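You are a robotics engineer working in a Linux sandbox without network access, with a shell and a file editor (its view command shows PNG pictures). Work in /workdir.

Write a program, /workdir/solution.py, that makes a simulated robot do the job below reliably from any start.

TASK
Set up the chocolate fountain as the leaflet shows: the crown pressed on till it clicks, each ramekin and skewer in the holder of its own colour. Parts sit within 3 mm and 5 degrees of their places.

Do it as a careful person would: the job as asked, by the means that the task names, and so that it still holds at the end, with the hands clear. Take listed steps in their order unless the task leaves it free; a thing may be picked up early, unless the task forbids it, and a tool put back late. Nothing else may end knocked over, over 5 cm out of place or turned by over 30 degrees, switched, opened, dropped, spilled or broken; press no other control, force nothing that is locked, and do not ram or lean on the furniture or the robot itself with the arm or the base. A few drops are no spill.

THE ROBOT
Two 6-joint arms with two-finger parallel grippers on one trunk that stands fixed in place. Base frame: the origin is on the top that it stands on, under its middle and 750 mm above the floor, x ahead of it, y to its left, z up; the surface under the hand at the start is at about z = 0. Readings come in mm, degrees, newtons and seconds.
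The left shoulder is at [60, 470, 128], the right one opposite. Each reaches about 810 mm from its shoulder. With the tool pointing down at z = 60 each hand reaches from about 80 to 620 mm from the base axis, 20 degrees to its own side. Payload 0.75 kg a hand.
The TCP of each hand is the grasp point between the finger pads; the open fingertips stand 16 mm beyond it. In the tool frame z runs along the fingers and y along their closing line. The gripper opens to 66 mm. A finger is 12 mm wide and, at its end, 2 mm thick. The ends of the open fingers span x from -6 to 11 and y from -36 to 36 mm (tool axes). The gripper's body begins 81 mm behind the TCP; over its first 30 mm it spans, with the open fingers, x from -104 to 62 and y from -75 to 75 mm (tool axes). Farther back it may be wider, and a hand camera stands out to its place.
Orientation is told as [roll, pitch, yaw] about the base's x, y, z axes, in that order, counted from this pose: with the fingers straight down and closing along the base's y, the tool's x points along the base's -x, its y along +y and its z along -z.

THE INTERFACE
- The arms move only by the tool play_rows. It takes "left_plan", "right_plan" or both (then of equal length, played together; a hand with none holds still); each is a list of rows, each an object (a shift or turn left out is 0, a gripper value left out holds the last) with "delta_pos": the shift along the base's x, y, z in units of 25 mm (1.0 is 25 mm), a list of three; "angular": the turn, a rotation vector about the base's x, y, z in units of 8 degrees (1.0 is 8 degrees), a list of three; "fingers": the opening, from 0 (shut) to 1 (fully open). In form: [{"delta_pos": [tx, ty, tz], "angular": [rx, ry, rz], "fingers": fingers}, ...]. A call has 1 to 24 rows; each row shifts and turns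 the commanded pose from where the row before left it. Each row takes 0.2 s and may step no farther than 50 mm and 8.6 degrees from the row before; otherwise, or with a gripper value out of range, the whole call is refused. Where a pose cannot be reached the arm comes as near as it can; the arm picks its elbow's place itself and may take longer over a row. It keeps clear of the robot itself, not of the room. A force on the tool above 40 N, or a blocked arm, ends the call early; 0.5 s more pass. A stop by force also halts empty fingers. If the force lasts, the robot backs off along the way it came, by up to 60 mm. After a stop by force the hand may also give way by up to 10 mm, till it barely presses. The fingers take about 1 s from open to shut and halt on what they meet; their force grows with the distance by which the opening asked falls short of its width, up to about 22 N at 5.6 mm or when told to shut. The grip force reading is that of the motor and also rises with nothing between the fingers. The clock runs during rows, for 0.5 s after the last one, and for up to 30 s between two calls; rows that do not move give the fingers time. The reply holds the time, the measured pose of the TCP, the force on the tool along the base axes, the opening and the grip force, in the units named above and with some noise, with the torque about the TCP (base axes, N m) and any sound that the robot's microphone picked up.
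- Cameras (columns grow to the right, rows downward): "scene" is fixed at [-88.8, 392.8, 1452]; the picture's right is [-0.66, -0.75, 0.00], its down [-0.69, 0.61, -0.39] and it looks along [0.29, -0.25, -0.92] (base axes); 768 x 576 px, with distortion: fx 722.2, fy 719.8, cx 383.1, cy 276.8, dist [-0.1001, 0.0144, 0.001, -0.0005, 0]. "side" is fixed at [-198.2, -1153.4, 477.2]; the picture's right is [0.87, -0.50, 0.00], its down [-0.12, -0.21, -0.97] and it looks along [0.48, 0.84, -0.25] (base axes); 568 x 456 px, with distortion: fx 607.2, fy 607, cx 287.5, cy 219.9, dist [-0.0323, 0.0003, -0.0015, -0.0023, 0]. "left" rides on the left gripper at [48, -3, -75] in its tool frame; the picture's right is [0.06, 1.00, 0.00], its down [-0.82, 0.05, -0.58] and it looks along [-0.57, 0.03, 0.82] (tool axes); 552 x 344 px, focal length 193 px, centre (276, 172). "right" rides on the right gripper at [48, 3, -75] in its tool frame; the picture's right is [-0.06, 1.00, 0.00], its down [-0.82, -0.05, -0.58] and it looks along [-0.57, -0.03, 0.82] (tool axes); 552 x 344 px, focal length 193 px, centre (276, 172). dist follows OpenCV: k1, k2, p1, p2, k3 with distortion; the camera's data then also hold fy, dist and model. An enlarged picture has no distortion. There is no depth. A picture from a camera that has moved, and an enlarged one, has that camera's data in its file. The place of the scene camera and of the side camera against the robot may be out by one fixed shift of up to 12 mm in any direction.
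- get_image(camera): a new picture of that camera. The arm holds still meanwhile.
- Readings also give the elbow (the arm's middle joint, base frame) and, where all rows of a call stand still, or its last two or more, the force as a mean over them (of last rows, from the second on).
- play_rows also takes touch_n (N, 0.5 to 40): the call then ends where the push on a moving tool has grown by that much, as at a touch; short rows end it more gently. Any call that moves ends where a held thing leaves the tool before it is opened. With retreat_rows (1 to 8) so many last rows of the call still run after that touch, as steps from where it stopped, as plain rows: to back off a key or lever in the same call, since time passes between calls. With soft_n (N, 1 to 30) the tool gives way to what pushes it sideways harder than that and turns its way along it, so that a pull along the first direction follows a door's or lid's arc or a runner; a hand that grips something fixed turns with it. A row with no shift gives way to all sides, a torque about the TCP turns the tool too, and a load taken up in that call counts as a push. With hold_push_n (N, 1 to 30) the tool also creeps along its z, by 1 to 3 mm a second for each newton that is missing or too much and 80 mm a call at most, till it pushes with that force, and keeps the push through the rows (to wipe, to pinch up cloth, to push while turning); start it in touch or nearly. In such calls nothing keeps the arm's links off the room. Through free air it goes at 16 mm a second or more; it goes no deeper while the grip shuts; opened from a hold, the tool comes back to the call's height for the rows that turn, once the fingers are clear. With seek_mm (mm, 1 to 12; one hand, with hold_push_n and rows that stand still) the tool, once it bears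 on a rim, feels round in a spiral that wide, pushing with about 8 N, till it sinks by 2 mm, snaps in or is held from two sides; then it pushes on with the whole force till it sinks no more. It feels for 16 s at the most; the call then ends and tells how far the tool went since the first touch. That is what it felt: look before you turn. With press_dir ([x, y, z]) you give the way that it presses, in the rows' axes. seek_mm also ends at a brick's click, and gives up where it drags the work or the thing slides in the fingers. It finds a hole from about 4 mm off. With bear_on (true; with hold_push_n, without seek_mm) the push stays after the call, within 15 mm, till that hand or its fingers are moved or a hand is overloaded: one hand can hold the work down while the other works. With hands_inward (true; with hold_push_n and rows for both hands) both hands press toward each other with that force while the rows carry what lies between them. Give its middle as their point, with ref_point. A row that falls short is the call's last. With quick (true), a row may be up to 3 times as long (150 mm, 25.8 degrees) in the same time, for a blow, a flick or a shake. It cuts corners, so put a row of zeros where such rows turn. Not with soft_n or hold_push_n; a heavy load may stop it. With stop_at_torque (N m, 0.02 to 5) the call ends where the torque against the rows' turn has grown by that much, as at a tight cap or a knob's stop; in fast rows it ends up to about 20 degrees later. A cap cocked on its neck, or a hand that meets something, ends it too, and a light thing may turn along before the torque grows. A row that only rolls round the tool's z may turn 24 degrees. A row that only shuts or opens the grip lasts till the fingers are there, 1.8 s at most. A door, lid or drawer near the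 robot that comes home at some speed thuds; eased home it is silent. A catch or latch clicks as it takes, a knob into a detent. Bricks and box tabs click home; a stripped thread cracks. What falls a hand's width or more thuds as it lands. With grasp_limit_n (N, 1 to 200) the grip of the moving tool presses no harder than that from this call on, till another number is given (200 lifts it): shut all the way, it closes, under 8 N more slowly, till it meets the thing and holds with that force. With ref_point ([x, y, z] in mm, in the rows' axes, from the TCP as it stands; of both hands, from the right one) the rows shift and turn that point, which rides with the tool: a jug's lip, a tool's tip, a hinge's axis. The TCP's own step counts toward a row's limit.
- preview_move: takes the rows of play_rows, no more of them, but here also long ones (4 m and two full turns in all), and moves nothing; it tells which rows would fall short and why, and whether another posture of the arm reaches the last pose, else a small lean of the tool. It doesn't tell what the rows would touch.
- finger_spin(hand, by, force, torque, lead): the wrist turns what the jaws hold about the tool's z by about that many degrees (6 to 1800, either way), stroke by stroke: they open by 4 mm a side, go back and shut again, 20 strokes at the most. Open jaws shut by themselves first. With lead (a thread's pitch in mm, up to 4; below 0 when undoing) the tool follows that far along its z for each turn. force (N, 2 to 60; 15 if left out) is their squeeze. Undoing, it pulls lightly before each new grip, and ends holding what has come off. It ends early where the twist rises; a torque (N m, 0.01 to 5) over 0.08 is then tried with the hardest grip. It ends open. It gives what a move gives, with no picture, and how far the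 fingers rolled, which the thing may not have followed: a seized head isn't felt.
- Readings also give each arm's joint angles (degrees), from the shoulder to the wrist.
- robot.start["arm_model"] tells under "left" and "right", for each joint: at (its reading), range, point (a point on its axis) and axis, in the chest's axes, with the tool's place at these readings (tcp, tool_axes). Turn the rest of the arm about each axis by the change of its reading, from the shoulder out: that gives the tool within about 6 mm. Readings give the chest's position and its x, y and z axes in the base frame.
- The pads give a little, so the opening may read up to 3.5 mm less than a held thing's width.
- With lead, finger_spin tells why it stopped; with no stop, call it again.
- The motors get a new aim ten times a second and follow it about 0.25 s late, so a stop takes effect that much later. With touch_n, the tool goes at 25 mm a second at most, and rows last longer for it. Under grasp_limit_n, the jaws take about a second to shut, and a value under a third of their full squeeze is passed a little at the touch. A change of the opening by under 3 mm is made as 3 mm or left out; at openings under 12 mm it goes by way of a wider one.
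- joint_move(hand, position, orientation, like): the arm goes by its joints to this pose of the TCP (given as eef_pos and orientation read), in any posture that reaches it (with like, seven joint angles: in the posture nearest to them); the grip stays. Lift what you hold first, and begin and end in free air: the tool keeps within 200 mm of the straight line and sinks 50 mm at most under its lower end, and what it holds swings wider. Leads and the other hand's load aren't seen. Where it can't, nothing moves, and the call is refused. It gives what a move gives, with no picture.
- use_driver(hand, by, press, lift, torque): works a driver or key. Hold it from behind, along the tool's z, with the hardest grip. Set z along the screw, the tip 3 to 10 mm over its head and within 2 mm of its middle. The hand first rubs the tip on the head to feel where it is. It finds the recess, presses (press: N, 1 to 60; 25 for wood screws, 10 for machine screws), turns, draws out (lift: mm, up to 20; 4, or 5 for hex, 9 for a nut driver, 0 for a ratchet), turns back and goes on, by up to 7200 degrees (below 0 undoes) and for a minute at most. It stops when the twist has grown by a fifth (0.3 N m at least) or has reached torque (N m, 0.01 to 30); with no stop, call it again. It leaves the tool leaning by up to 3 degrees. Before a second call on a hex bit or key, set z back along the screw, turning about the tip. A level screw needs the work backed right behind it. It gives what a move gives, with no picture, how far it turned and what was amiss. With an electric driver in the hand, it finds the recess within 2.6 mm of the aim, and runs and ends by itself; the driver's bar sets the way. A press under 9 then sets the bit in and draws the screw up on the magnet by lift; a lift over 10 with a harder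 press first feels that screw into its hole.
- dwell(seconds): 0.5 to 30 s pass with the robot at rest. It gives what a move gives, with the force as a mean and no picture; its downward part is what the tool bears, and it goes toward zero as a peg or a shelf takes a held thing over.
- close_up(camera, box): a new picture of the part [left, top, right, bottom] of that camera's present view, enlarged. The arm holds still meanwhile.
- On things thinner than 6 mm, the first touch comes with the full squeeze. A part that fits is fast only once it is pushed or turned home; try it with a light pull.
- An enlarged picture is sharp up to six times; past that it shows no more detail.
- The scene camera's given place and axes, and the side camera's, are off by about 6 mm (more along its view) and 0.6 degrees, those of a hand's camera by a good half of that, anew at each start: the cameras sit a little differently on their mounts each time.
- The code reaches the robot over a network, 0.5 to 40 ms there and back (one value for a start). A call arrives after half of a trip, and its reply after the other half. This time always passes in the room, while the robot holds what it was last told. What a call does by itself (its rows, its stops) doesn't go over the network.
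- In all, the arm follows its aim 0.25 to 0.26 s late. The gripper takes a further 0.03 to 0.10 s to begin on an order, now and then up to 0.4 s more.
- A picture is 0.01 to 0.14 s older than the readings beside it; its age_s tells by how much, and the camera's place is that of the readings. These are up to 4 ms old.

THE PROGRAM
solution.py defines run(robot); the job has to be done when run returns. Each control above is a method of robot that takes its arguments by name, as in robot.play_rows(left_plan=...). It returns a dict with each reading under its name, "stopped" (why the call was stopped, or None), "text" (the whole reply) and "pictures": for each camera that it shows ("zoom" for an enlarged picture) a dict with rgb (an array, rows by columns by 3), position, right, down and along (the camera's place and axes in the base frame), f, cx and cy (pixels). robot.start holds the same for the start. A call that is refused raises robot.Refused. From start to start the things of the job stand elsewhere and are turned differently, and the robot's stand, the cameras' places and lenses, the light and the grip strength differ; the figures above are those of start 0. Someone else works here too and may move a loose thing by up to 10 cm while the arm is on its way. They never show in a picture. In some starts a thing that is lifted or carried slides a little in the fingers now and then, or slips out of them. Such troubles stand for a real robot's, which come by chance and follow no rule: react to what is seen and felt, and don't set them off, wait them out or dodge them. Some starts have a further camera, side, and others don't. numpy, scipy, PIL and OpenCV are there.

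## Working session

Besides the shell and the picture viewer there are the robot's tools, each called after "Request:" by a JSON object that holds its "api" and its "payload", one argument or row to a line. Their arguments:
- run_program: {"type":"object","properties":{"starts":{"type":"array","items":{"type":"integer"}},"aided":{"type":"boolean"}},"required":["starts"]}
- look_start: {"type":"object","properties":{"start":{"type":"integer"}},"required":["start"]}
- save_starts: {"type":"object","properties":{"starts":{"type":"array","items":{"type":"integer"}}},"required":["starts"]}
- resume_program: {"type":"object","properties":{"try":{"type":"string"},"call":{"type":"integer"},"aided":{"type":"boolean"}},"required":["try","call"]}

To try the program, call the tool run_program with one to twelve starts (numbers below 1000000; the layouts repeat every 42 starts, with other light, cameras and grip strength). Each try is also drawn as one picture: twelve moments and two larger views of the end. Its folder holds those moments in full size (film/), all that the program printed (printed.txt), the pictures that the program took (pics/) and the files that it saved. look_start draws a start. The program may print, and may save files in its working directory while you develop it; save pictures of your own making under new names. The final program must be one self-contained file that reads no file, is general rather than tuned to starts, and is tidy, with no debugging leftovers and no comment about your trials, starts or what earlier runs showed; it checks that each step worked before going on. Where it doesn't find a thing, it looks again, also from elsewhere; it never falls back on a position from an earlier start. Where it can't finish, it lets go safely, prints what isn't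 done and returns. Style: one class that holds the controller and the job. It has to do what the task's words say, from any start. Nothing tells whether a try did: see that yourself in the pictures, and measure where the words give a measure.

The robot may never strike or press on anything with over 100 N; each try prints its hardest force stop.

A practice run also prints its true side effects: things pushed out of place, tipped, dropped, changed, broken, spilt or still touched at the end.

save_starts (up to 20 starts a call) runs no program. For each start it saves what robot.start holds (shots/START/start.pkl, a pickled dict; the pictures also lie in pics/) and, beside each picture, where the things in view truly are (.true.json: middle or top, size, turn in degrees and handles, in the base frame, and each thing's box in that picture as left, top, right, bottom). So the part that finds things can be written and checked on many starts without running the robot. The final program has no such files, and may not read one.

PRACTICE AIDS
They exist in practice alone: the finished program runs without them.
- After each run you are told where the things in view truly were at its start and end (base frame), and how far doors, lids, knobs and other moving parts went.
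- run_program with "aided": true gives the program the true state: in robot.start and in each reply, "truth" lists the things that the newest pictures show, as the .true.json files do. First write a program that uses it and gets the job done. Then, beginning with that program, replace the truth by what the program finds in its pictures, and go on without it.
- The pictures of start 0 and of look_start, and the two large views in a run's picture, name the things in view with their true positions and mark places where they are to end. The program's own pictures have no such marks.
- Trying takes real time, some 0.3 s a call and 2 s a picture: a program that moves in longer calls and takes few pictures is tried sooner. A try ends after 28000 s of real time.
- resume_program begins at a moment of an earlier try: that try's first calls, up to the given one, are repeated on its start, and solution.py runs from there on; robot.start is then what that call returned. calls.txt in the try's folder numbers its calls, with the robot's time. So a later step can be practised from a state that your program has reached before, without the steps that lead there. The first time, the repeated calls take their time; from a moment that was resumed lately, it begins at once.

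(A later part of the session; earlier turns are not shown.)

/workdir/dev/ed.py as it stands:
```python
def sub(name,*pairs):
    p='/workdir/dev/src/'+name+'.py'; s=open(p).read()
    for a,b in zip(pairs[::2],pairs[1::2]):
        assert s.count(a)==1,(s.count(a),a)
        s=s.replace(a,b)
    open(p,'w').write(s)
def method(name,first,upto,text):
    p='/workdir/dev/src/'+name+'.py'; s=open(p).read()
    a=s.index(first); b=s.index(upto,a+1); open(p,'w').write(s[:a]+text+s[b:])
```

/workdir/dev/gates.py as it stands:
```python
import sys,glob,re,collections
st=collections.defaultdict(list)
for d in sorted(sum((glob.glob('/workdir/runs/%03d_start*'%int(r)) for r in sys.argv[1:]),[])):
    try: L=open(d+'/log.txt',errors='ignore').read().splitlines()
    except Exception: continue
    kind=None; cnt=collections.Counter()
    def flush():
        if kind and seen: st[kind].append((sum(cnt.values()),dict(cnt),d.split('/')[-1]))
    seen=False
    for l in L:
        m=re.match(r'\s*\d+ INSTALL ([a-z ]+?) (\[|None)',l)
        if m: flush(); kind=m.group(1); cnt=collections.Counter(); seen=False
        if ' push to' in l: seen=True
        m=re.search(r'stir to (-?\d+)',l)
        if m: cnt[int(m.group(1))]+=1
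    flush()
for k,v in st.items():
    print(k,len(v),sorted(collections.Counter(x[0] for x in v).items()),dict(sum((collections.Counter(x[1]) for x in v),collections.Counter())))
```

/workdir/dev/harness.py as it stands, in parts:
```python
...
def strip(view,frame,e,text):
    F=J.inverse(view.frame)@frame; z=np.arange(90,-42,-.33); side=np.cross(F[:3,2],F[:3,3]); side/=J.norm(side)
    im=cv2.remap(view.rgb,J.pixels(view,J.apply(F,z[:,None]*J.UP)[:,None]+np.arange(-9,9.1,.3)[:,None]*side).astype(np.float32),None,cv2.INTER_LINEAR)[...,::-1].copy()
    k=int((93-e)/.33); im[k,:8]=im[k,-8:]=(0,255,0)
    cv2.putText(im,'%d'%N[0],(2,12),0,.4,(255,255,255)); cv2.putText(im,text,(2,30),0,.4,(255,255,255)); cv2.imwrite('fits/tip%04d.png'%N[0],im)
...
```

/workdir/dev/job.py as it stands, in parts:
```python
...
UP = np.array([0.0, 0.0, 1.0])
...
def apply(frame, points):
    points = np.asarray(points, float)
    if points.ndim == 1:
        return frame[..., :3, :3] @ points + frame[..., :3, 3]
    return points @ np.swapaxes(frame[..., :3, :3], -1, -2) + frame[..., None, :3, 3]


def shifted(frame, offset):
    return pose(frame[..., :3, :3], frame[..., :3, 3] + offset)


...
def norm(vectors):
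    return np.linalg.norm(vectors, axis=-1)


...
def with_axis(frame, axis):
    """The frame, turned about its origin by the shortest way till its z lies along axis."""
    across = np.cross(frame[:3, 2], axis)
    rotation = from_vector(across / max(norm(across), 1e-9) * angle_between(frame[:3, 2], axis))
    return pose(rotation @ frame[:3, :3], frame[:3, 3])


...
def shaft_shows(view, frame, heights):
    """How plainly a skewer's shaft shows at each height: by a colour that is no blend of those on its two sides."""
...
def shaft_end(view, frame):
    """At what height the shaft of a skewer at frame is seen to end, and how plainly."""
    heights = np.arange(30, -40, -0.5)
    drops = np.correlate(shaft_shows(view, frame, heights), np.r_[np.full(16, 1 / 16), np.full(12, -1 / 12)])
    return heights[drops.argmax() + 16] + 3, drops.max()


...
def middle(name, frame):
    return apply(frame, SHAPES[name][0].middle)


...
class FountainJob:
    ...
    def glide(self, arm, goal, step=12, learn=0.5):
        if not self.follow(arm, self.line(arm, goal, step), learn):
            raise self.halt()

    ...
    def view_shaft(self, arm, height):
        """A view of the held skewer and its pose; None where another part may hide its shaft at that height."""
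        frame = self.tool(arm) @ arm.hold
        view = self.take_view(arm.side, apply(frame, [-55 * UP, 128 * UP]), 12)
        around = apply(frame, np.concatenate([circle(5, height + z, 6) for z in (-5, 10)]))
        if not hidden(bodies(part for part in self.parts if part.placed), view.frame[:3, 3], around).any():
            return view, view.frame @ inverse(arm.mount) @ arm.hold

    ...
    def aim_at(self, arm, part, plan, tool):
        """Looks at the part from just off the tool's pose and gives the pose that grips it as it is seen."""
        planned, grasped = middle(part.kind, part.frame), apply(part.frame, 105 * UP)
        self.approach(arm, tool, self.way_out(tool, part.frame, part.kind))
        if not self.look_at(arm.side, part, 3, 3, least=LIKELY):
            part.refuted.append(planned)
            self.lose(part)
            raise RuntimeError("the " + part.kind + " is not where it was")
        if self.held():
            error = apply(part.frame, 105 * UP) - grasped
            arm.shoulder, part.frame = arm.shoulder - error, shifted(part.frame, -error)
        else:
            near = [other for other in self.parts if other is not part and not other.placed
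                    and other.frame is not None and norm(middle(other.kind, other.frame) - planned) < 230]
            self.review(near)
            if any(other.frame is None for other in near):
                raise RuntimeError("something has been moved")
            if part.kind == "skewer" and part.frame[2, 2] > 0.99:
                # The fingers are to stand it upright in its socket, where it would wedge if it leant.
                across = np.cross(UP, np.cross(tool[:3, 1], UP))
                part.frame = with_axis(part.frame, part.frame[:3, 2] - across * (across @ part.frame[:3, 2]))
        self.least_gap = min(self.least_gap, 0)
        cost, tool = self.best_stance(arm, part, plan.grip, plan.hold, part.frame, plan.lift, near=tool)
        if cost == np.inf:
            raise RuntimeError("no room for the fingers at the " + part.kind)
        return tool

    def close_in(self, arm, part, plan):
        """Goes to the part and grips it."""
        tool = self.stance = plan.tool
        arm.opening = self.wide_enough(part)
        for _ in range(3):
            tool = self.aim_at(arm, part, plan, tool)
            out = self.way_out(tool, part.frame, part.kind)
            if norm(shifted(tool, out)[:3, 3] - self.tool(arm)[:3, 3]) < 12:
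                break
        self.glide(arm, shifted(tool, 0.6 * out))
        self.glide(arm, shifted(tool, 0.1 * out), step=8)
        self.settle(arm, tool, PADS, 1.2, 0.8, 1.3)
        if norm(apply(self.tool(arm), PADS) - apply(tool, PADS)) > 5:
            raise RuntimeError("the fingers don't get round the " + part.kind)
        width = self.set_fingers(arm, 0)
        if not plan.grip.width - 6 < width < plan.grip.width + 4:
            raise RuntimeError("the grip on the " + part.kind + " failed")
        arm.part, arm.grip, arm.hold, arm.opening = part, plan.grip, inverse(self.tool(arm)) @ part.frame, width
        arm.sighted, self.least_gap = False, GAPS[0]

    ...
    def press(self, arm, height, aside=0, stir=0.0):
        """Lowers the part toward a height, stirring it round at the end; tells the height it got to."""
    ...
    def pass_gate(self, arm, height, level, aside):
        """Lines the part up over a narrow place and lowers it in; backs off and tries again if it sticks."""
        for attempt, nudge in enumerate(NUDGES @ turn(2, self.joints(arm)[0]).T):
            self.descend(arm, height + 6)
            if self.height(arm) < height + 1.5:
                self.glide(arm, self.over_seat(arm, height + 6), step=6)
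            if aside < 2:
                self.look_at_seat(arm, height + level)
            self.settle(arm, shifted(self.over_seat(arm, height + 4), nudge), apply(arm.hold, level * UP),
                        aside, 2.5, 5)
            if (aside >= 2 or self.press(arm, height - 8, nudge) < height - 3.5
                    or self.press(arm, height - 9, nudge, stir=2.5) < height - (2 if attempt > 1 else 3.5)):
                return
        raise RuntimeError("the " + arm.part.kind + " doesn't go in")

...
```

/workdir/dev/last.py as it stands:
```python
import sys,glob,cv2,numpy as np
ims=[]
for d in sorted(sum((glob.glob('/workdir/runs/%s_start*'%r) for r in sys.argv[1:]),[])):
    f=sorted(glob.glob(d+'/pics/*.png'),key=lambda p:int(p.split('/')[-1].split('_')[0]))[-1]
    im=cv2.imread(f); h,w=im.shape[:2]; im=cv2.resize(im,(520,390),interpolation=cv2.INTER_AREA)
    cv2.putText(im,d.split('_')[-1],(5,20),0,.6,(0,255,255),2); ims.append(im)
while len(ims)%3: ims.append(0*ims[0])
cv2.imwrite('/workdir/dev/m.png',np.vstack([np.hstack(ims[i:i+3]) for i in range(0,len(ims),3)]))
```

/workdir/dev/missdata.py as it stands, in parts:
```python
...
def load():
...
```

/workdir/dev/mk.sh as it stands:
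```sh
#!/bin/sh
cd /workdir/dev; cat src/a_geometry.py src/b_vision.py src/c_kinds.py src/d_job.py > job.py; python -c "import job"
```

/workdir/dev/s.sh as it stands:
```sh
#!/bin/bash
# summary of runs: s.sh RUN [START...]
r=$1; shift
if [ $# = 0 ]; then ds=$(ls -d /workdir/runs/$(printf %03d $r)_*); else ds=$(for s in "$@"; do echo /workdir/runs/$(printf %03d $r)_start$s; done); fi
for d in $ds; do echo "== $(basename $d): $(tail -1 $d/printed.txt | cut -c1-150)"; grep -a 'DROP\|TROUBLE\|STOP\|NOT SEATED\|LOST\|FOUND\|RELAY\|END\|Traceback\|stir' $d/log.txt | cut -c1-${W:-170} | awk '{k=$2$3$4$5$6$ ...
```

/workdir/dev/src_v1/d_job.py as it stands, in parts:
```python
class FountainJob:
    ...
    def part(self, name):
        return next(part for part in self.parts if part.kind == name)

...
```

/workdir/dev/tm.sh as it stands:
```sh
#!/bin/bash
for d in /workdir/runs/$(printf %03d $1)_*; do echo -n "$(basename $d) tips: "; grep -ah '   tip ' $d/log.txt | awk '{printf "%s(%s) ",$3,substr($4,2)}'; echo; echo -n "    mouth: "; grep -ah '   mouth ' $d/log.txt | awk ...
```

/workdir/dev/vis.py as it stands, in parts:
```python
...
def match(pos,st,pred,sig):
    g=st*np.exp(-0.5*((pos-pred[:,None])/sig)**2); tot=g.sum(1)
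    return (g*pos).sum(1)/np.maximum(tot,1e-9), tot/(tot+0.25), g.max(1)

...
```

View /workdir/dev/m.png

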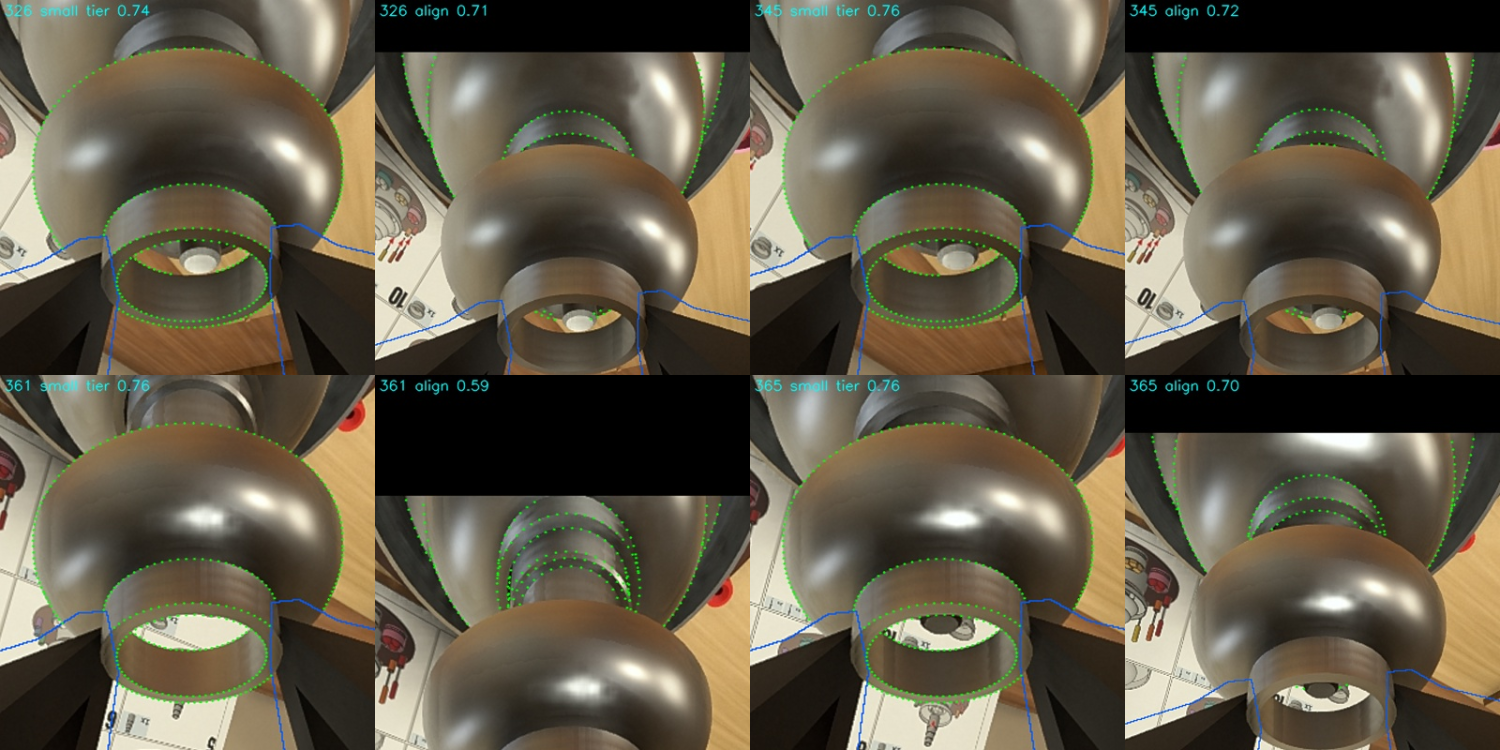

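```bash
cd /workdir/dev; cat > /tmp/e.py <<'E'
import sys; sys.path.insert(0,'/workdir/dev')
from ed import *
sub('d_job','''        """Looks at the part from just off the tool's pose and gives the pose that grips it as it is seen."""
        planned, grasped = middle(part.kind, part.frame), apply(part.frame, 105 * UP)
''','''        """Looks at the part from just off the tool's pose; gives the pose that grips it and how far aside to come."""
        planned, grasped, aside = middle(part.kind, part.frame), apply(part.frame, 105 * UP), np.zeros(3)
''','''                part.frame = with_axis(part.frame, part.frame[:3, 2] - across * (across @ part.frame[:3, 2]))
''','''                lean = across * (across @ part.frame[:3, 2])
                part.frame, aside = with_axis(part.frame, part.frame[:3, 2] - lean), 85 * lean
''','''            raise RuntimeError("no room for the fingers at the " + part.kind)
        return tool
''','''            raise RuntimeError("no room for the fingers at the " + part.kind)
        return tool, aside
''','''            tool = self.aim_at(arm, part, plan, tool)
''','''            tool, aside = self.aim_at(arm, part, plan, tool)
''','''        self.glide(arm, shifted(tool, 0.6 * out))
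        self.glide(arm, shifted(tool, 0.1 * out), step=8)
''','''        self.glide(arm, shifted(tool, 0.6 * out + aside))
        self.glide(arm, shifted(tool, 0.1 * out + aside), step=8)
''','''apply(frame, [-55 * UP, 128 * UP]), 12)''','''apply(frame, [-70 * UP, 128 * UP]), 12)''',
'''                    or self.press(arm, height - 9, nudge, stir=2.5) < height - (2 if attempt > 1 else 3.5)):''',
'''                    or self.press(arm, height - 9, nudge, 2.5 + attempt / 3) < height - (2 if attempt > 1 else 3.5)):''')
sub('b_vision','heights = np.arange(30, -40, -0.5)','heights = np.arange(30, -55, -0.5)')
E
python /tmp/e.py && ./mk.sh; awk 'length>120' job.py; grep -n "way_out" -A7 src/d_job.py | sed -n 1,10p
```

```text
841:    def way_out(tool, frame, name):
842-        """The shift that takes the open fingers off a part."""
843-        back = -tool[..., :3, 2] + 0.4 * UP
844-        tips = apply(inverse(frame), apply(tool, (3, 0, FINGER[0, 0])))
845-        above = np.maximum(0, SHAPES[name][0].profile[:, 1].max() - tips[..., 2])
846-        return back / norm(back)[..., None] * (28 + np.minimum(above, 25))[..., None]
847-
848-    def stances(self, arm, part, grip, hold, frame, rise, spins):
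--
851:        out, joints = self.way_out(tools, frame, part.kind), solve(arm.shoulder, tools)
```

Request:
{"api": "run_program", "payload": {
  "starts": [94,95,96,97,98,99]
}}

```text
start 94: the program ran to its end; ended at 850 s after 648 calls; force stops 0; side effects: none; picture: runs/031_start94/film.png
truly, at the start (base frame, mm): fountain base middle [347.0, 71.0, 54.0], turned -90.0 degrees; fountain basin middle [406.0, 308.0, 32.0], turned -90.0 degrees; auger middle [447.0, 443.0, 95.0], turned -90.0 degrees; fountain tower middle [360.0, -129.0, 77.0], turned -90.0 degrees; large tier middle [285.0, 459.0, 27.0], turned -6.0 degrees; medium tier middle [273.0, 309.0, 25.0], turned 92.0 degrees; small tier middle [486.0, -383.0, 12.0], turned 50.0 degrees; strawberry ramekin middle [208.0, -123.0, 34.0], turned -148.0 degrees; sponge ramekin middle [268.0, -212.0, 34.0], turned -90.0 degrees; marshmallow ramekin middle [212.0, -300.0, 34.0], turned 167.0 degrees; dipping skewer middle [455.0, -144.0, 88.0], turned -90.0 degrees; dipping skewer middle [452.0, -302.0, 88.0], turned -90.0 degrees; dipping skewer middle [452.0, -224.0, 88.0], turned -90.0 degrees; dipping skewer middle [455.0, -108.0, 88.0], turned -90.0 degrees; dipping skewer middle [456.0, -262.0, 88.0], turned -90.0 degrees; dipping skewer middle [455.0, -186.0, 88.0], turned -90.0 degrees
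truly, at the end (base frame, mm): fountain base middle [347.0, 71.0, 54.0], turned -90.0 degrees; fountain basin middle [348.0, 70.0, 98.0], turned -110.0 degrees; auger middle [347.0, 71.0, 153.0], turned -137.0 degrees; fountain tower middle [348.0, 70.0, 147.0], turned -80.0 degrees; large tier middle [348.0, 69.0, 136.0], turned -108.0 degrees; medium tier middle [347.0, 69.0, 165.0], turned 32.0 degrees; small tier middle [348.0, 70.0, 191.0], turned 58.0 degrees; strawberry ramekin middle [271.0, 144.0, 46.0], turned -127.0 degrees; sponge ramekin middle [242.0, 70.0, 46.0], turned -91.0 degrees; marshmallow ramekin middle [271.0, -3.0, 46.0], turned -173.0 degrees; dipping skewer middle [353.0, 190.0, 88.0], turned 27.0 degrees; dipping skewer middle [397.0, 181.0, 88.0], turned 29.0 degrees; dipping skewer middle [431.0, 157.0, 88.0], turned 40.0 degrees; dipping skewer middle [435.0, -10.0, 88.0], turned -121.0 degrees; dipping skewer middle [395.0, -38.0, 88.0], turned -70.0 degrees; dipping skewer middle [355.0, -47.0, 88.0], turned -73.0 degrees
The fountain is set up.

start 95: the program ran to its end; ended at 823 s after 638 calls; force stops 0; side effects: none; picture: runs/031_start95/film.png
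truly, at the start (base frame, mm): fountain base middle [347.0, -29.0, 54.0], turned -90.0 degrees; fountain basin middle [406.0, 208.0, 32.0], turned -90.0 degrees; auger middle [447.0, 343.0, 95.0], turned -90.0 degrees; fountain tower middle [360.0, -229.0, 77.0], turned -90.0 degrees; large tier middle [309.0, 372.0, 27.0], turned -76.0 degrees; medium tier middle [255.0, 183.0, 25.0], turned -90.0 degrees; small tier middle [360.0, -317.0, 24.0], turned -90.0 degrees; strawberry ramekin middle [195.0, -237.0, 34.0], turned -98.0 degrees; sponge ramekin middle [268.0, -312.0, 34.0], turned -90.0 degrees; marshmallow ramekin middle [231.0, -418.0, 34.0], turned -25.0 degrees; dipping skewer middle [455.0, -243.0, 88.0], turned -90.0 degrees; dipping skewer middle [452.0, -402.0, 88.0], turned -90.0 degrees; dipping skewer middle [452.0, -324.0, 88.0], turned -90.0 degrees; dipping skewer middle [455.0, -208.0, 88.0], turned -90.0 degrees; dipping skewer middle [456.0, -362.0, 88.0], turned -90.0 degrees; dipping skewer middle [455.0, -286.0, 88.0], turned -90.0 degrees
truly, at the end (base frame, mm): fountain base middle [347.0, -29.0, 54.0], turned -90.0 degrees; fountain basin middle [346.0, -28.0, 98.0], turned -109.0 degrees; auger middle [347.0, -29.0, 153.0], turned -126.0 degrees; fountain tower middle [346.0, -27.0, 147.0], turned -63.0 degrees; large tier middle [346.0, -28.0, 136.0], turned -138.0 degrees; medium tier middle [346.0, -28.0, 165.0], turned -101.0 degrees; small tier middle [347.0, -27.0, 191.0], turned -60.0 degrees; strawberry ramekin middle [271.0, 43.0, 46.0], turned -47.0 degrees; sponge ramekin middle [242.0, -28.0, 46.0], turned -79.0 degrees; marshmallow ramekin middle [271.0, -101.0, 46.0], turned -5.0 degrees; dipping skewer middle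 [354.0, 92.0, 88.0], turned 12.0 degrees; dipping skewer middle [398.0, 78.0, 88.0], turned 20.0 degrees; dipping skewer middle [433.0, 55.0, 88.0], turned 32.0 degrees; dipping skewer middle [431.0, -115.0, 88.0], turned -133.0 degrees; dipping skewer middle [398.0, -136.0, 88.0], turned -58.0 degrees; dipping skewer middle [358.0, -149.0, 88.0], turned -64.0 degrees
The fountain is set up.

start 96: the program ran to its end; ended at 815 s after 633 calls; force stops 0; side effects: none; picture: runs/031_start96/film.png
truly, at the start (base frame, mm): fountain base middle [397.0, 21.0, 54.0], turned -90.0 degrees; fountain basin middle [456.0, 258.0, 32.0], turned -90.0 degrees; auger middle [497.0, 393.0, 95.0], turned -90.0 degrees; fountain tower middle [403.0, -195.0, 77.0], turned -57.0 degrees; large tier middle [255.0, 378.0, 27.0], turned -102.0 degrees; medium tier middle [305.0, 233.0, 25.0], turned -90.0 degrees; small tier middle [486.0, -453.0, 12.0], turned -46.0 degrees; strawberry ramekin middle [206.0, -208.0, 27.0], turned -88.0 degrees; sponge ramekin middle [318.0, -262.0, 34.0], turned -90.0 degrees; marshmallow ramekin middle [266.0, -389.0, 34.0], turned 118.0 degrees; dipping skewer middle [505.0, -193.0, 88.0], turned -90.0 degrees; dipping skewer middle [502.0, -352.0, 88.0], turned -90.0 degrees; dipping skewer middle [502.0, -274.0, 88.0], turned -90.0 degrees; dipping skewer middle [505.0, -158.0, 88.0], turned -90.0 degrees; dipping skewer middle [506.0, -311.0, 88.0], turned -90.0 degrees; dipping skewer middle [505.0, -236.0, 88.0], turned -90.0 degrees
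truly, at the end (base frame, mm): fountain base middle [397.0, 21.0, 54.0], turned -90.0 degrees; fountain basin middle [398.0, 21.0, 98.0], turned -109.0 degrees; auger middle [397.0, 21.0, 153.0], turned -131.0 degrees; fountain tower middle [398.0, 21.0, 147.0], turned 51.0 degrees; large tier middle [398.0, 20.0, 136.0], turned -153.0 degrees; medium tier middle [398.0, 21.0, 165.0], turned -81.0 degrees; small tier middle [398.0, 21.0, 191.0], turned 84.0 degrees; strawberry ramekin middle [322.0, 95.0, 46.0], turned 12.0 degrees; sponge ramekin middle [292.0, 21.0, 46.0], turned -79.0 degrees; marshmallow ramekin middle [321.0, -52.0, 46.0], turned 158.0 degrees; dipping skewer middle [406.0, 144.0, 88.0], turned 8.0 degrees; dipping skewer middle [445.0, 131.0, 88.0], turned 27.0 degrees; dipping skewer middle [482.0, 106.0, 88.0], turned 41.0 degrees; dipping skewer middle [482.0, -65.0, 88.0], turned -132.0 degrees; dipping skewer middle [445.0, -89.0, 88.0], turned -80.0 degrees; dipping skewer middle [404.0, -96.0, 88.0], turned -70.0 degrees
The fountain is set up.

start 97: the program ran to its end; ended at 935 s after 705 calls; force stops 0; side effects: none; picture: runs/031_start97/film.png
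truly, at the start (base frame, mm): fountain base middle [347.0, 71.0, 54.0], turned -90.0 degrees; fountain basin middle [406.0, 308.0, 32.0], turned -90.0 degrees; auger middle [447.0, 443.0, 95.0], turned -90.0 degrees; fountain tower middle [360.0, -129.0, 77.0], turned -90.0 degrees; large tier middle [230.0, 477.0, 24.0], turned 131.0 degrees; medium tier middle [255.0, 283.0, 25.0], turned -90.0 degrees; small tier middle [360.0, -217.0, 24.0], turned -90.0 degrees; strawberry ramekin middle [155.0, -126.0, 27.0], turned 92.0 degrees; sponge ramekin middle [263.0, -225.0, 34.0], turned -160.0 degrees; marshmallow ramekin middle [228.0, -308.0, 34.0], turned 172.0 degrees; dipping skewer middle [455.0, -143.0, 88.0], turned -90.0 degrees; dipping skewer middle [452.0, -302.0, 88.0], turned -90.0 degrees; dipping skewer middle [452.0, -224.0, 88.0], turned -90.0 degrees; dipping skewer middle [455.0, -108.0, 88.0], turned -90.0 degrees; dipping skewer middle [456.0, -261.0, 88.0], turned -90.0 degrees; dipping skewer middle [455.0, -186.0, 88.0], turned -90.0 degrees
truly, at the end (base frame, mm): fountain base middle [347.0, 71.0, 54.0], turned -90.0 degrees; fountain basin middle [347.0, 70.0, 98.0], turned -110.0 degrees; auger middle [347.0, 71.0, 153.0], turned -138.0 degrees; fountain tower middle [347.0, 69.0, 147.0], turned -82.0 degrees; large tier middle [347.0, 69.0, 136.0], turned -50.0 degrees; medium tier middle [347.0, 69.0, 165.0], turned -100.0 degrees; small tier middle [347.0, 69.0, 191.0], turned -101.0 degrees; strawberry ramekin middle [272.0, 144.0, 46.0], turned -94.0 degrees; sponge ramekin middle [242.0, 72.0, 46.0], turned 176.0 degrees; marshmallow ramekin middle [272.0, -1.0, 46.0], turned -168.0 degrees; dipping skewer middle [354.0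, 191.0, 88.0], turned 31.0 degrees; dipping skewer middle [396.0, 181.0, 88.0], turned 30.0 degrees; dipping skewer middle [431.0, 152.0, 88.0], turned 40.0 degrees; dipping skewer middle [432.0, -16.0, 88.0], turned -180.0 degrees; dipping skewer middle [396.0, -39.0, 88.0], turned -109.0 degrees; dipping skewer middle [355.0, -46.0, 88.0], turned -80.0 degrees
The fountain is set up.

start 98: the program ran to its end; ended at 778 s after 603 calls; force stops 0; side effects: none; picture: runs/031_start98/film.png
truly, at the start (base frame, mm): fountain base middle [397.0, 21.0, 54.0], turned -90.0 degrees; fountain basin middle [456.0, 258.0, 32.0], turned -90.0 degrees; auger middle [497.0, 393.0, 95.0], turned -90.0 degrees; fountain tower middle [410.0, -179.0, 77.0], turned -90.0 degrees; large tier middle [274.0, 371.0, 27.0], turned 168.0 degrees; medium tier middle [289.0, 238.0, 25.0], turned 1.0 degrees; small tier middle [410.0, -267.0, 24.0], turned -90.0 degrees; strawberry ramekin middle [326.0, -196.0, 34.0], turned -104.0 degrees; sponge ramekin middle [265.0, -382.0, 34.0], turned -65.0 degrees; marshmallow ramekin middle [247.0, -230.0, 34.0], turned 0.0 degrees; dipping skewer middle [505.0, -193.0, 88.0], turned -90.0 degrees; dipping skewer middle [502.0, -352.0, 88.0], turned -90.0 degrees; dipping skewer middle [502.0, -274.0, 88.0], turned -90.0 degrees; dipping skewer middle [505.0, -158.0, 88.0], turned -90.0 degrees; dipping skewer middle [506.0, -311.0, 88.0], turned -90.0 degrees; dipping skewer middle [505.0, -236.0, 88.0], turned -90.0 degrees
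truly, at the end (base frame, mm): fountain base middle [397.0, 21.0, 54.0], turned -90.0 degrees; fountain basin middle [398.0, 21.0, 98.0], turned -111.0 degrees; auger middle [397.0, 21.0, 153.0], turned -131.0 degrees; fountain tower middle [398.0, 21.0, 147.0], turned 32.0 degrees; large tier middle [399.0, 20.0, 136.0], turned 147.0 degrees; medium tier middle [399.0, 20.0, 165.0], turned 22.0 degrees; small tier middle [399.0, 21.0, 191.0], turned -29.0 degrees; strawberry ramekin middle [321.0, 94.0, 46.0], turned -145.0 degrees; sponge ramekin middle [292.0, 22.0, 46.0], turned -36.0 degrees; marshmallow ramekin middle [321.0, -52.0, 46.0], turned 9.0 degrees; dipping skewer middle [404.0, 140.0, 88.0], turned 31.0 degrees; dipping skewer middle [445.0, 131.0, 88.0], turned 20.0 degrees; dipping skewer middle [482.0, 108.0, 88.0], turned 42.0 degrees; dipping skewer middle [487.0, -62.0, 88.0], turned -130.0 degrees; dipping skewer middle [447.0, -90.0, 88.0], turned -73.0 degrees; dipping skewer middle [408.0, -97.0, 88.0], turned -70.0 degrees
The fountain is set up.

start 99: the program ran to its end; ended at 881 s after 657 calls; force stops 0; side effects: none; picture: runs/031_start99/film.png
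truly, at the start (base frame, mm): fountain base middle [347.0, 71.0, 54.0], turned -90.0 degrees; fountain basin middle [406.0, 308.0, 32.0], turned -90.0 degrees; auger middle [447.0, 443.0, 95.0], turned -90.0 degrees; fountain tower middle [360.0, -129.0, 77.0], turned -90.0 degrees; large tier middle [218.0, 433.0, 27.0], turned 11.0 degrees; medium tier middle [259.0, 294.0, 25.0], turned 5.0 degrees; small tier middle [360.0, -217.0, 24.0], turned -90.0 degrees; strawberry ramekin middle [280.0, -136.0, 34.0], turned 5.0 degrees; sponge ramekin middle [149.0, -298.0, 27.0], turned 97.0 degrees; marshmallow ramekin middle [232.0, -211.0, 34.0], turned -3.0 degrees; dipping skewer middle [455.0, -144.0, 88.0], turned -90.0 degrees; dipping skewer middle [452.0, -302.0, 88.0], turned -90.0 degrees; dipping skewer middle [452.0, -224.0, 88.0], turned -90.0 degrees; dipping skewer middle [455.0, -108.0, 88.0], turned -90.0 degrees; dipping skewer middle [456.0, -262.0, 88.0], turned -90.0 degrees; dipping skewer middle [455.0, -186.0, 88.0], turned -90.0 degrees
truly, at the end (base frame, mm): fountain base middle [347.0, 71.0, 54.0], turned -90.0 degrees; fountain basin middle [349.0, 71.0, 98.0], turned -110.0 degrees; auger middle [348.0, 71.0, 153.0], turned -141.0 degrees; fountain tower middle [349.0, 71.0, 147.0], turned -82.0 degrees; large tier middle [349.0, 71.0, 136.0], turned -128.0 degrees; medium tier middle [349.0, 71.0, 165.0], turned -52.0 degrees; small tier middle [348.0, 71.0, 191.0], turned -41.0 degrees; strawberry ramekin middle [273.0, 144.0, 46.0], turned 4.0 degrees; sponge ramekin middle [243.0, 72.0, 46.0], turned -80.0 degrees; marshmallow ramekin middle [271.0, -2.0, 46.0], turned 7.0 degrees; dipping skewer middle [357.0, 188.0, 88.0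], turned 9.0 degrees; dipping skewer middle [397.0, 181.0, 88.0], turned 29.0 degrees; dipping skewer middle [431.0, 156.0, 88.0], turned 40.0 degrees; dipping skewer middle [435.0, -11.0, 88.0], turned 9.0 degrees; dipping skewer middle [397.0, -40.0, 88.0], turned -69.0 degrees; dipping skewer middle [353.0, -47.0, 88.0], turned -60.0 degrees
The fountain is set up.
```

```bash
cd /workdir/dev; ./s.sh 31 | grep -v ' stir \|LOST' | cut -c1-200; ./tm.sh 31; python gates.py 31; python last.py 031
```

```text
== 031_start94: The fountain is set up.
 253 STOP stopped in row 5 (left hand): the held thing left the tool; the commanded pose is now the measured one
 253 TROUBLE RuntimeError('the arm was stopped: stopped in row 5 (left hand): the held thing left the tool; the commanded pose is now the measured one') < install place a
 265 FOUND large tier [310.6 430.6  11.9] t0.2 None
 648 END 1214s cpu 64s mem 616MB
== 031_start95: The fountain is set up.
 350 TROUBLE RuntimeError('the crown slid in the fingers') < install fetch lift
 638 END 1136s cpu 60s mem 604MB
== 031_start96: The fountain is set up.
 315 TROUBLE RuntimeError('the small tier is not where it was') < install fetch close_in aim_at
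 325 FOUND small tier [ 445.1 -499.2    0.6] t0.5 None
 633 END 1129s cpu 62s mem 613MB
== 031_start97: The fountain is set up.
  78 TROUBLE RuntimeError('something has been moved') < install fetch close_in aim_at
  88 FOUND ramekin [ 243.6 -161.6   12.2] t0.7 1
 463 TROUBLE RuntimeError('the skewer has missed its holder') < install place check_entered
 705 END 1311s cpu 67s mem 626MB
== 031_start98: The fountain is set up.
 603 END 1056s cpu 59s mem 556MB
== 031_start99: The fountain is set up.
 255 STOP stopped in row 7 (left hand): the held thing left the tool; the commanded pose is now the measured one
 255 TROUBLE RuntimeError('the arm was stopped: stopped in row 7 (left hand): the held thing left the tool; the commanded pose is now the measured one') < install place a
 266 FOUND large tier [243.3 404.7  12.6] t0.2 None
 401 TROUBLE RuntimeError('the skewer sticks') < install fetch lift
 657 END 1240s cpu 65s mem 608MB
031_start94 tips: -1.0(.85) 0.0(.84) 1.5(.79) 2.0(.74) -0.5(.85) -1.0(.81) -1.0(.80) -2.0(.77) -9.5(.77) -10.0(.81) -0.5(.67) -1.0(.61) 
    mouth: 1.33/0.05 1.76/0.05 1.38/0.31 1.39/0.01 1.55/0.02 1.60/0.02 
031_start95 tips: 1.5(.68) 1.0(.61) -6.5(.56) -6.0(.79) -1.5(.77) -2.0(.71) -2.0(.85) -1.5(.87) -16.0(.78) -16.0(.74) 0.0(.81) 0.5(.74) 
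    mouth: 1.42/0.16 1.28/0.01 1.22/0.33 1.35/0.13 1.39/0.13 1.49/0.25 
031_start96 tips: 0.0(.75) 2.0(.69) -2.5(.79) -1.5(.84) -1.0(.82) -1.5(.68) -0.5(.82) 1.0(.73) -0.5(.57) -0.5(.59) -1.0(.87) 0.0(.86) 
    mouth: 1.63/0.00 1.35/0.00 1.44/0.02 1.40/0.24 1.37/0.09 1.33/0.44 
031_start97 tips: -1.0(.84) -1.0(.82) -1.5(.68) -3.5(.71) 1.5(.65) 0.5(.82) 2.0(.73) 3.5(.63) -2.0(.86) -2.0(.82) 0.0(.80) 1.5(.66) -2.5(.75) -1.5(.69) -19.5(.85) -18.5(.78) 
    mouth: 1.44/0.01 1.87/0.53 1.99/0.62 1.38/0.07 1.31/0.17 1.36/0.07 1.79/0.29 1.46/0.07 
031_start98 tips: -8.0(.85) -7.5(.85) 0.0(.74) 0.5(.80) -4.5(.84) -5.0(.79) -1.0(.75) 0.0(.64) -1.5(.85) -0.5(.79) -15.5(.72) -16.5(.66) 
    mouth: 1.30/0.06 1.49/0.08 1.30/0.09 1.42/0.15 1.35/0.14 1.44/0.00 
031_start99 tips: -6.5(.73) -5.5(.68) -5.5(.81) -3.0(.76) -1.5(.67) -1.0(.63) -1.0(.84) 0.0(.78) -9.5(.80) -9.0(.67) -2.0(.70) -2.5(.82) 
    mouth: 1.72/0.19 1.57/0.00 1.19/0.03 1.62/0.22 1.54/0.03 1.68/0.02 
ramekin 18 [(0, 17), (1, 1)] {-3: 1}
basin 6 [(0, 6)] {}
auger 6 [(0, 5), (1, 1)] {5: 1}
tower 6 [(0, 4), (1, 2)] {3: 2}
large tier 6 [(0, 5), (1, 1)] {18: 1}
medium tier 6 [(0, 5), (1, 1)] {15: 1}
small tier 6 [(0, 4), (1, 1), (3, 1)] {13: 3, 4: 1}
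crown 6 [(0, 4), (1, 2)] {0: 2}
skewer 38 [(0, 37), (1, 1)] {21: 1}
```

```bash
cd /workdir/dev; cat > mouths.py <<'E'
import sys,re,glob,cv2,numpy as np
ims=[]
for run in sys.argv[1:]:
  for d in sorted(glob.glob('/workdir/runs/%03d_*'%int(run))):
    s=int(d.split('start')[-1])
    for l in open(d+'/log.txt'):
        m=re.match(r'\s*(\d+)\s+mouth (\S+) (\S+)',l)
        if m and (float(m[3])>.24 or float(m[2])>1.85):
            st=cv2.resize(cv2.imread(d+'/fits/tip%04d.png'%int(m[1])),None,fx=1.4,fy=1.4)
            for k,t in enumerate((str(s),m[2],m[3])): cv2.putText(st,t,(2,65+20*k),0,.45,(255,255,255))
            ims.append(st)
cv2.imwrite('m2.png',np.hstack(ims))
E
python mouths.py 30 31; python - <<'E'
import cv2,numpy as np
a=cv2.imread('/workdir/dev/m.png'); b=cv2.imread('/workdir/dev/m2.png'); w=max(a.shape[1],b.shape[1])
cv2.imwrite('/workdir/dev/m.png',np.vstack([np.pad(x,((0,0),(0,w-x.shape[1]),(0,0))) for x in(a,b)]))
E
```

```text
(no output)
```

View /workdir/dev/m.png

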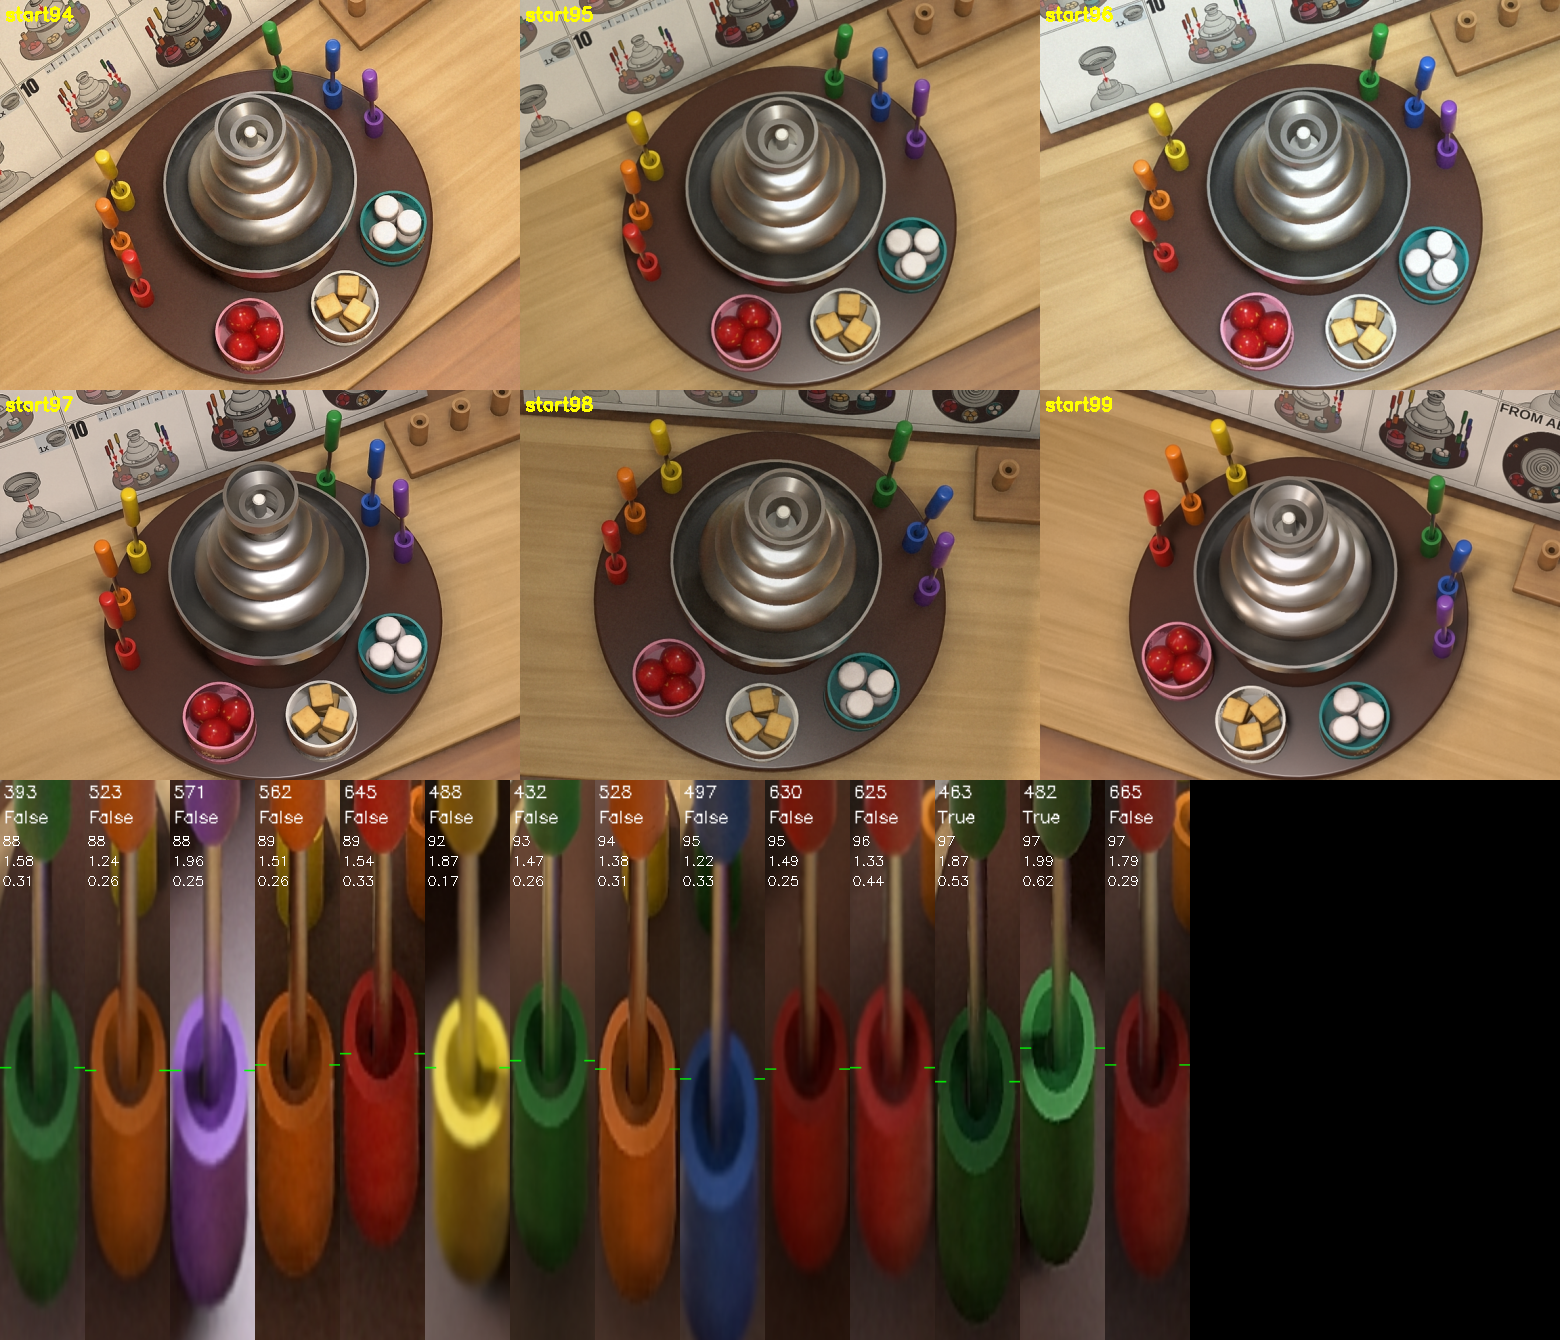

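```bash
cd /workdir/dev; cat > t47.py <<'E'
import numpy as np,cv2,glob,re,job as J,missdata
from job import *
def shows(strip):
    inner, sides = strip[:, 3:-3], np.stack([strip[:, :2], strip[:, -2:]]).mean(2, keepdims=True)
    unlike = norm(inner - np.clip(inner, sides.min(0), sides.max(0)))
    contrast = np.sort(unlike, 1)[:, -3:].mean(1) / (abs(strip).mean((1, 2)) + 25)
    return contrast ** 2 / (contrast ** 2 + 0.04)
d=np.arange(0,40,.5); P={'in':[],'front':[]}
for r in missdata.load():
    if r.label in P: P[r.label].append(shaft_shows(r.view,r.frame,30-r.height-d))
for f in glob.glob('/workdir/runs/03[01]_*/log.txt'):
    for l in open(f):
        m=re.match(r'\s*(\d+)\s+mouth',l)
        if m:
            im=cv2.imread(f.replace('log.txt','fits/tip%04d.png'%int(m[1]))); k=np.flatnonzero((im[:,0]==(0,255,0)).all(1))[0]-9
            im=im.astype(np.float32); im=cv2.GaussianBlur(2*im-im.mean(2,keepdims=True),(0,0),.8)
            x,y=np.meshgrid(30+np.arange(-3.5,3.6,.5)/.3,k+d/.33); P['in'].append(shows(cv2.blur(cv2.remap(im,x.astype('f4'),y.astype('f4'),1),(1,5))))
I,F=np.array(P['in']),np.array(P['front']); print(len(I))
for a,b in((24,36),(18,30),(16,28),(20,30),(12,32),(8,32)):
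    z=(d>=a)&(d<b)
    for name,fn in(('mean',lambda X:X.mean(1)),('q30',lambda X:np.quantile(X,.3,1))):
        print(a,b,name,'in',np.sort(fn(I[:,z]))[-4:].round(2),'front',np.sort(fn(F[:,z]))[:7].round(2))
E
python t47.py
```

```text
98
24 36 mean in [0.33 0.44 0.53 0.62] front [0.25 0.25 0.39 0.5  0.55 0.71 0.74]
24 36 q30 in [0.3  0.43 0.45 0.6 ] front [0.19 0.23 0.39 0.41 0.46 0.68 0.7 ]
18 30 mean in [0.38 0.42 0.43 0.59] front [0.4  0.4  0.43 0.69 0.72 0.79 0.84]
18 30 q30 in [0.29 0.29 0.41 0.58] front [0.2  0.29 0.39 0.65 0.66 0.72 0.8 ]
16 28 mean in [0.44 0.45 0.46 0.5 ] front [0.41 0.46 0.49 0.74 0.77 0.83 0.85]
16 28 q30 in [0.3  0.31 0.36 0.56] front [0.26 0.33 0.43 0.72 0.73 0.76 0.84]
20 30 mean in [0.43 0.44 0.48 0.62] front [0.34 0.4  0.44 0.67 0.7  0.76 0.83]
20 30 q30 in [0.31 0.43 0.46 0.59] front [0.19 0.28 0.35 0.61 0.63 0.72 0.8 ]
12 32 mean in [0.45 0.47 0.51 0.51] front [0.43 0.44 0.46 0.69 0.75 0.83 0.84]
12 32 q30 in [0.29 0.35 0.47 0.57] front [0.22 0.29 0.43 0.66 0.69 0.73 0.81]
8 32 mean in [0.45 0.46 0.52 0.56] front [0.47 0.47 0.49 0.72 0.79 0.84 0.86]
8 32 q30 in [0.29 0.31 0.37 0.49] front [0.26 0.32 0.43 0.71 0.73 0.75 0.84]
```

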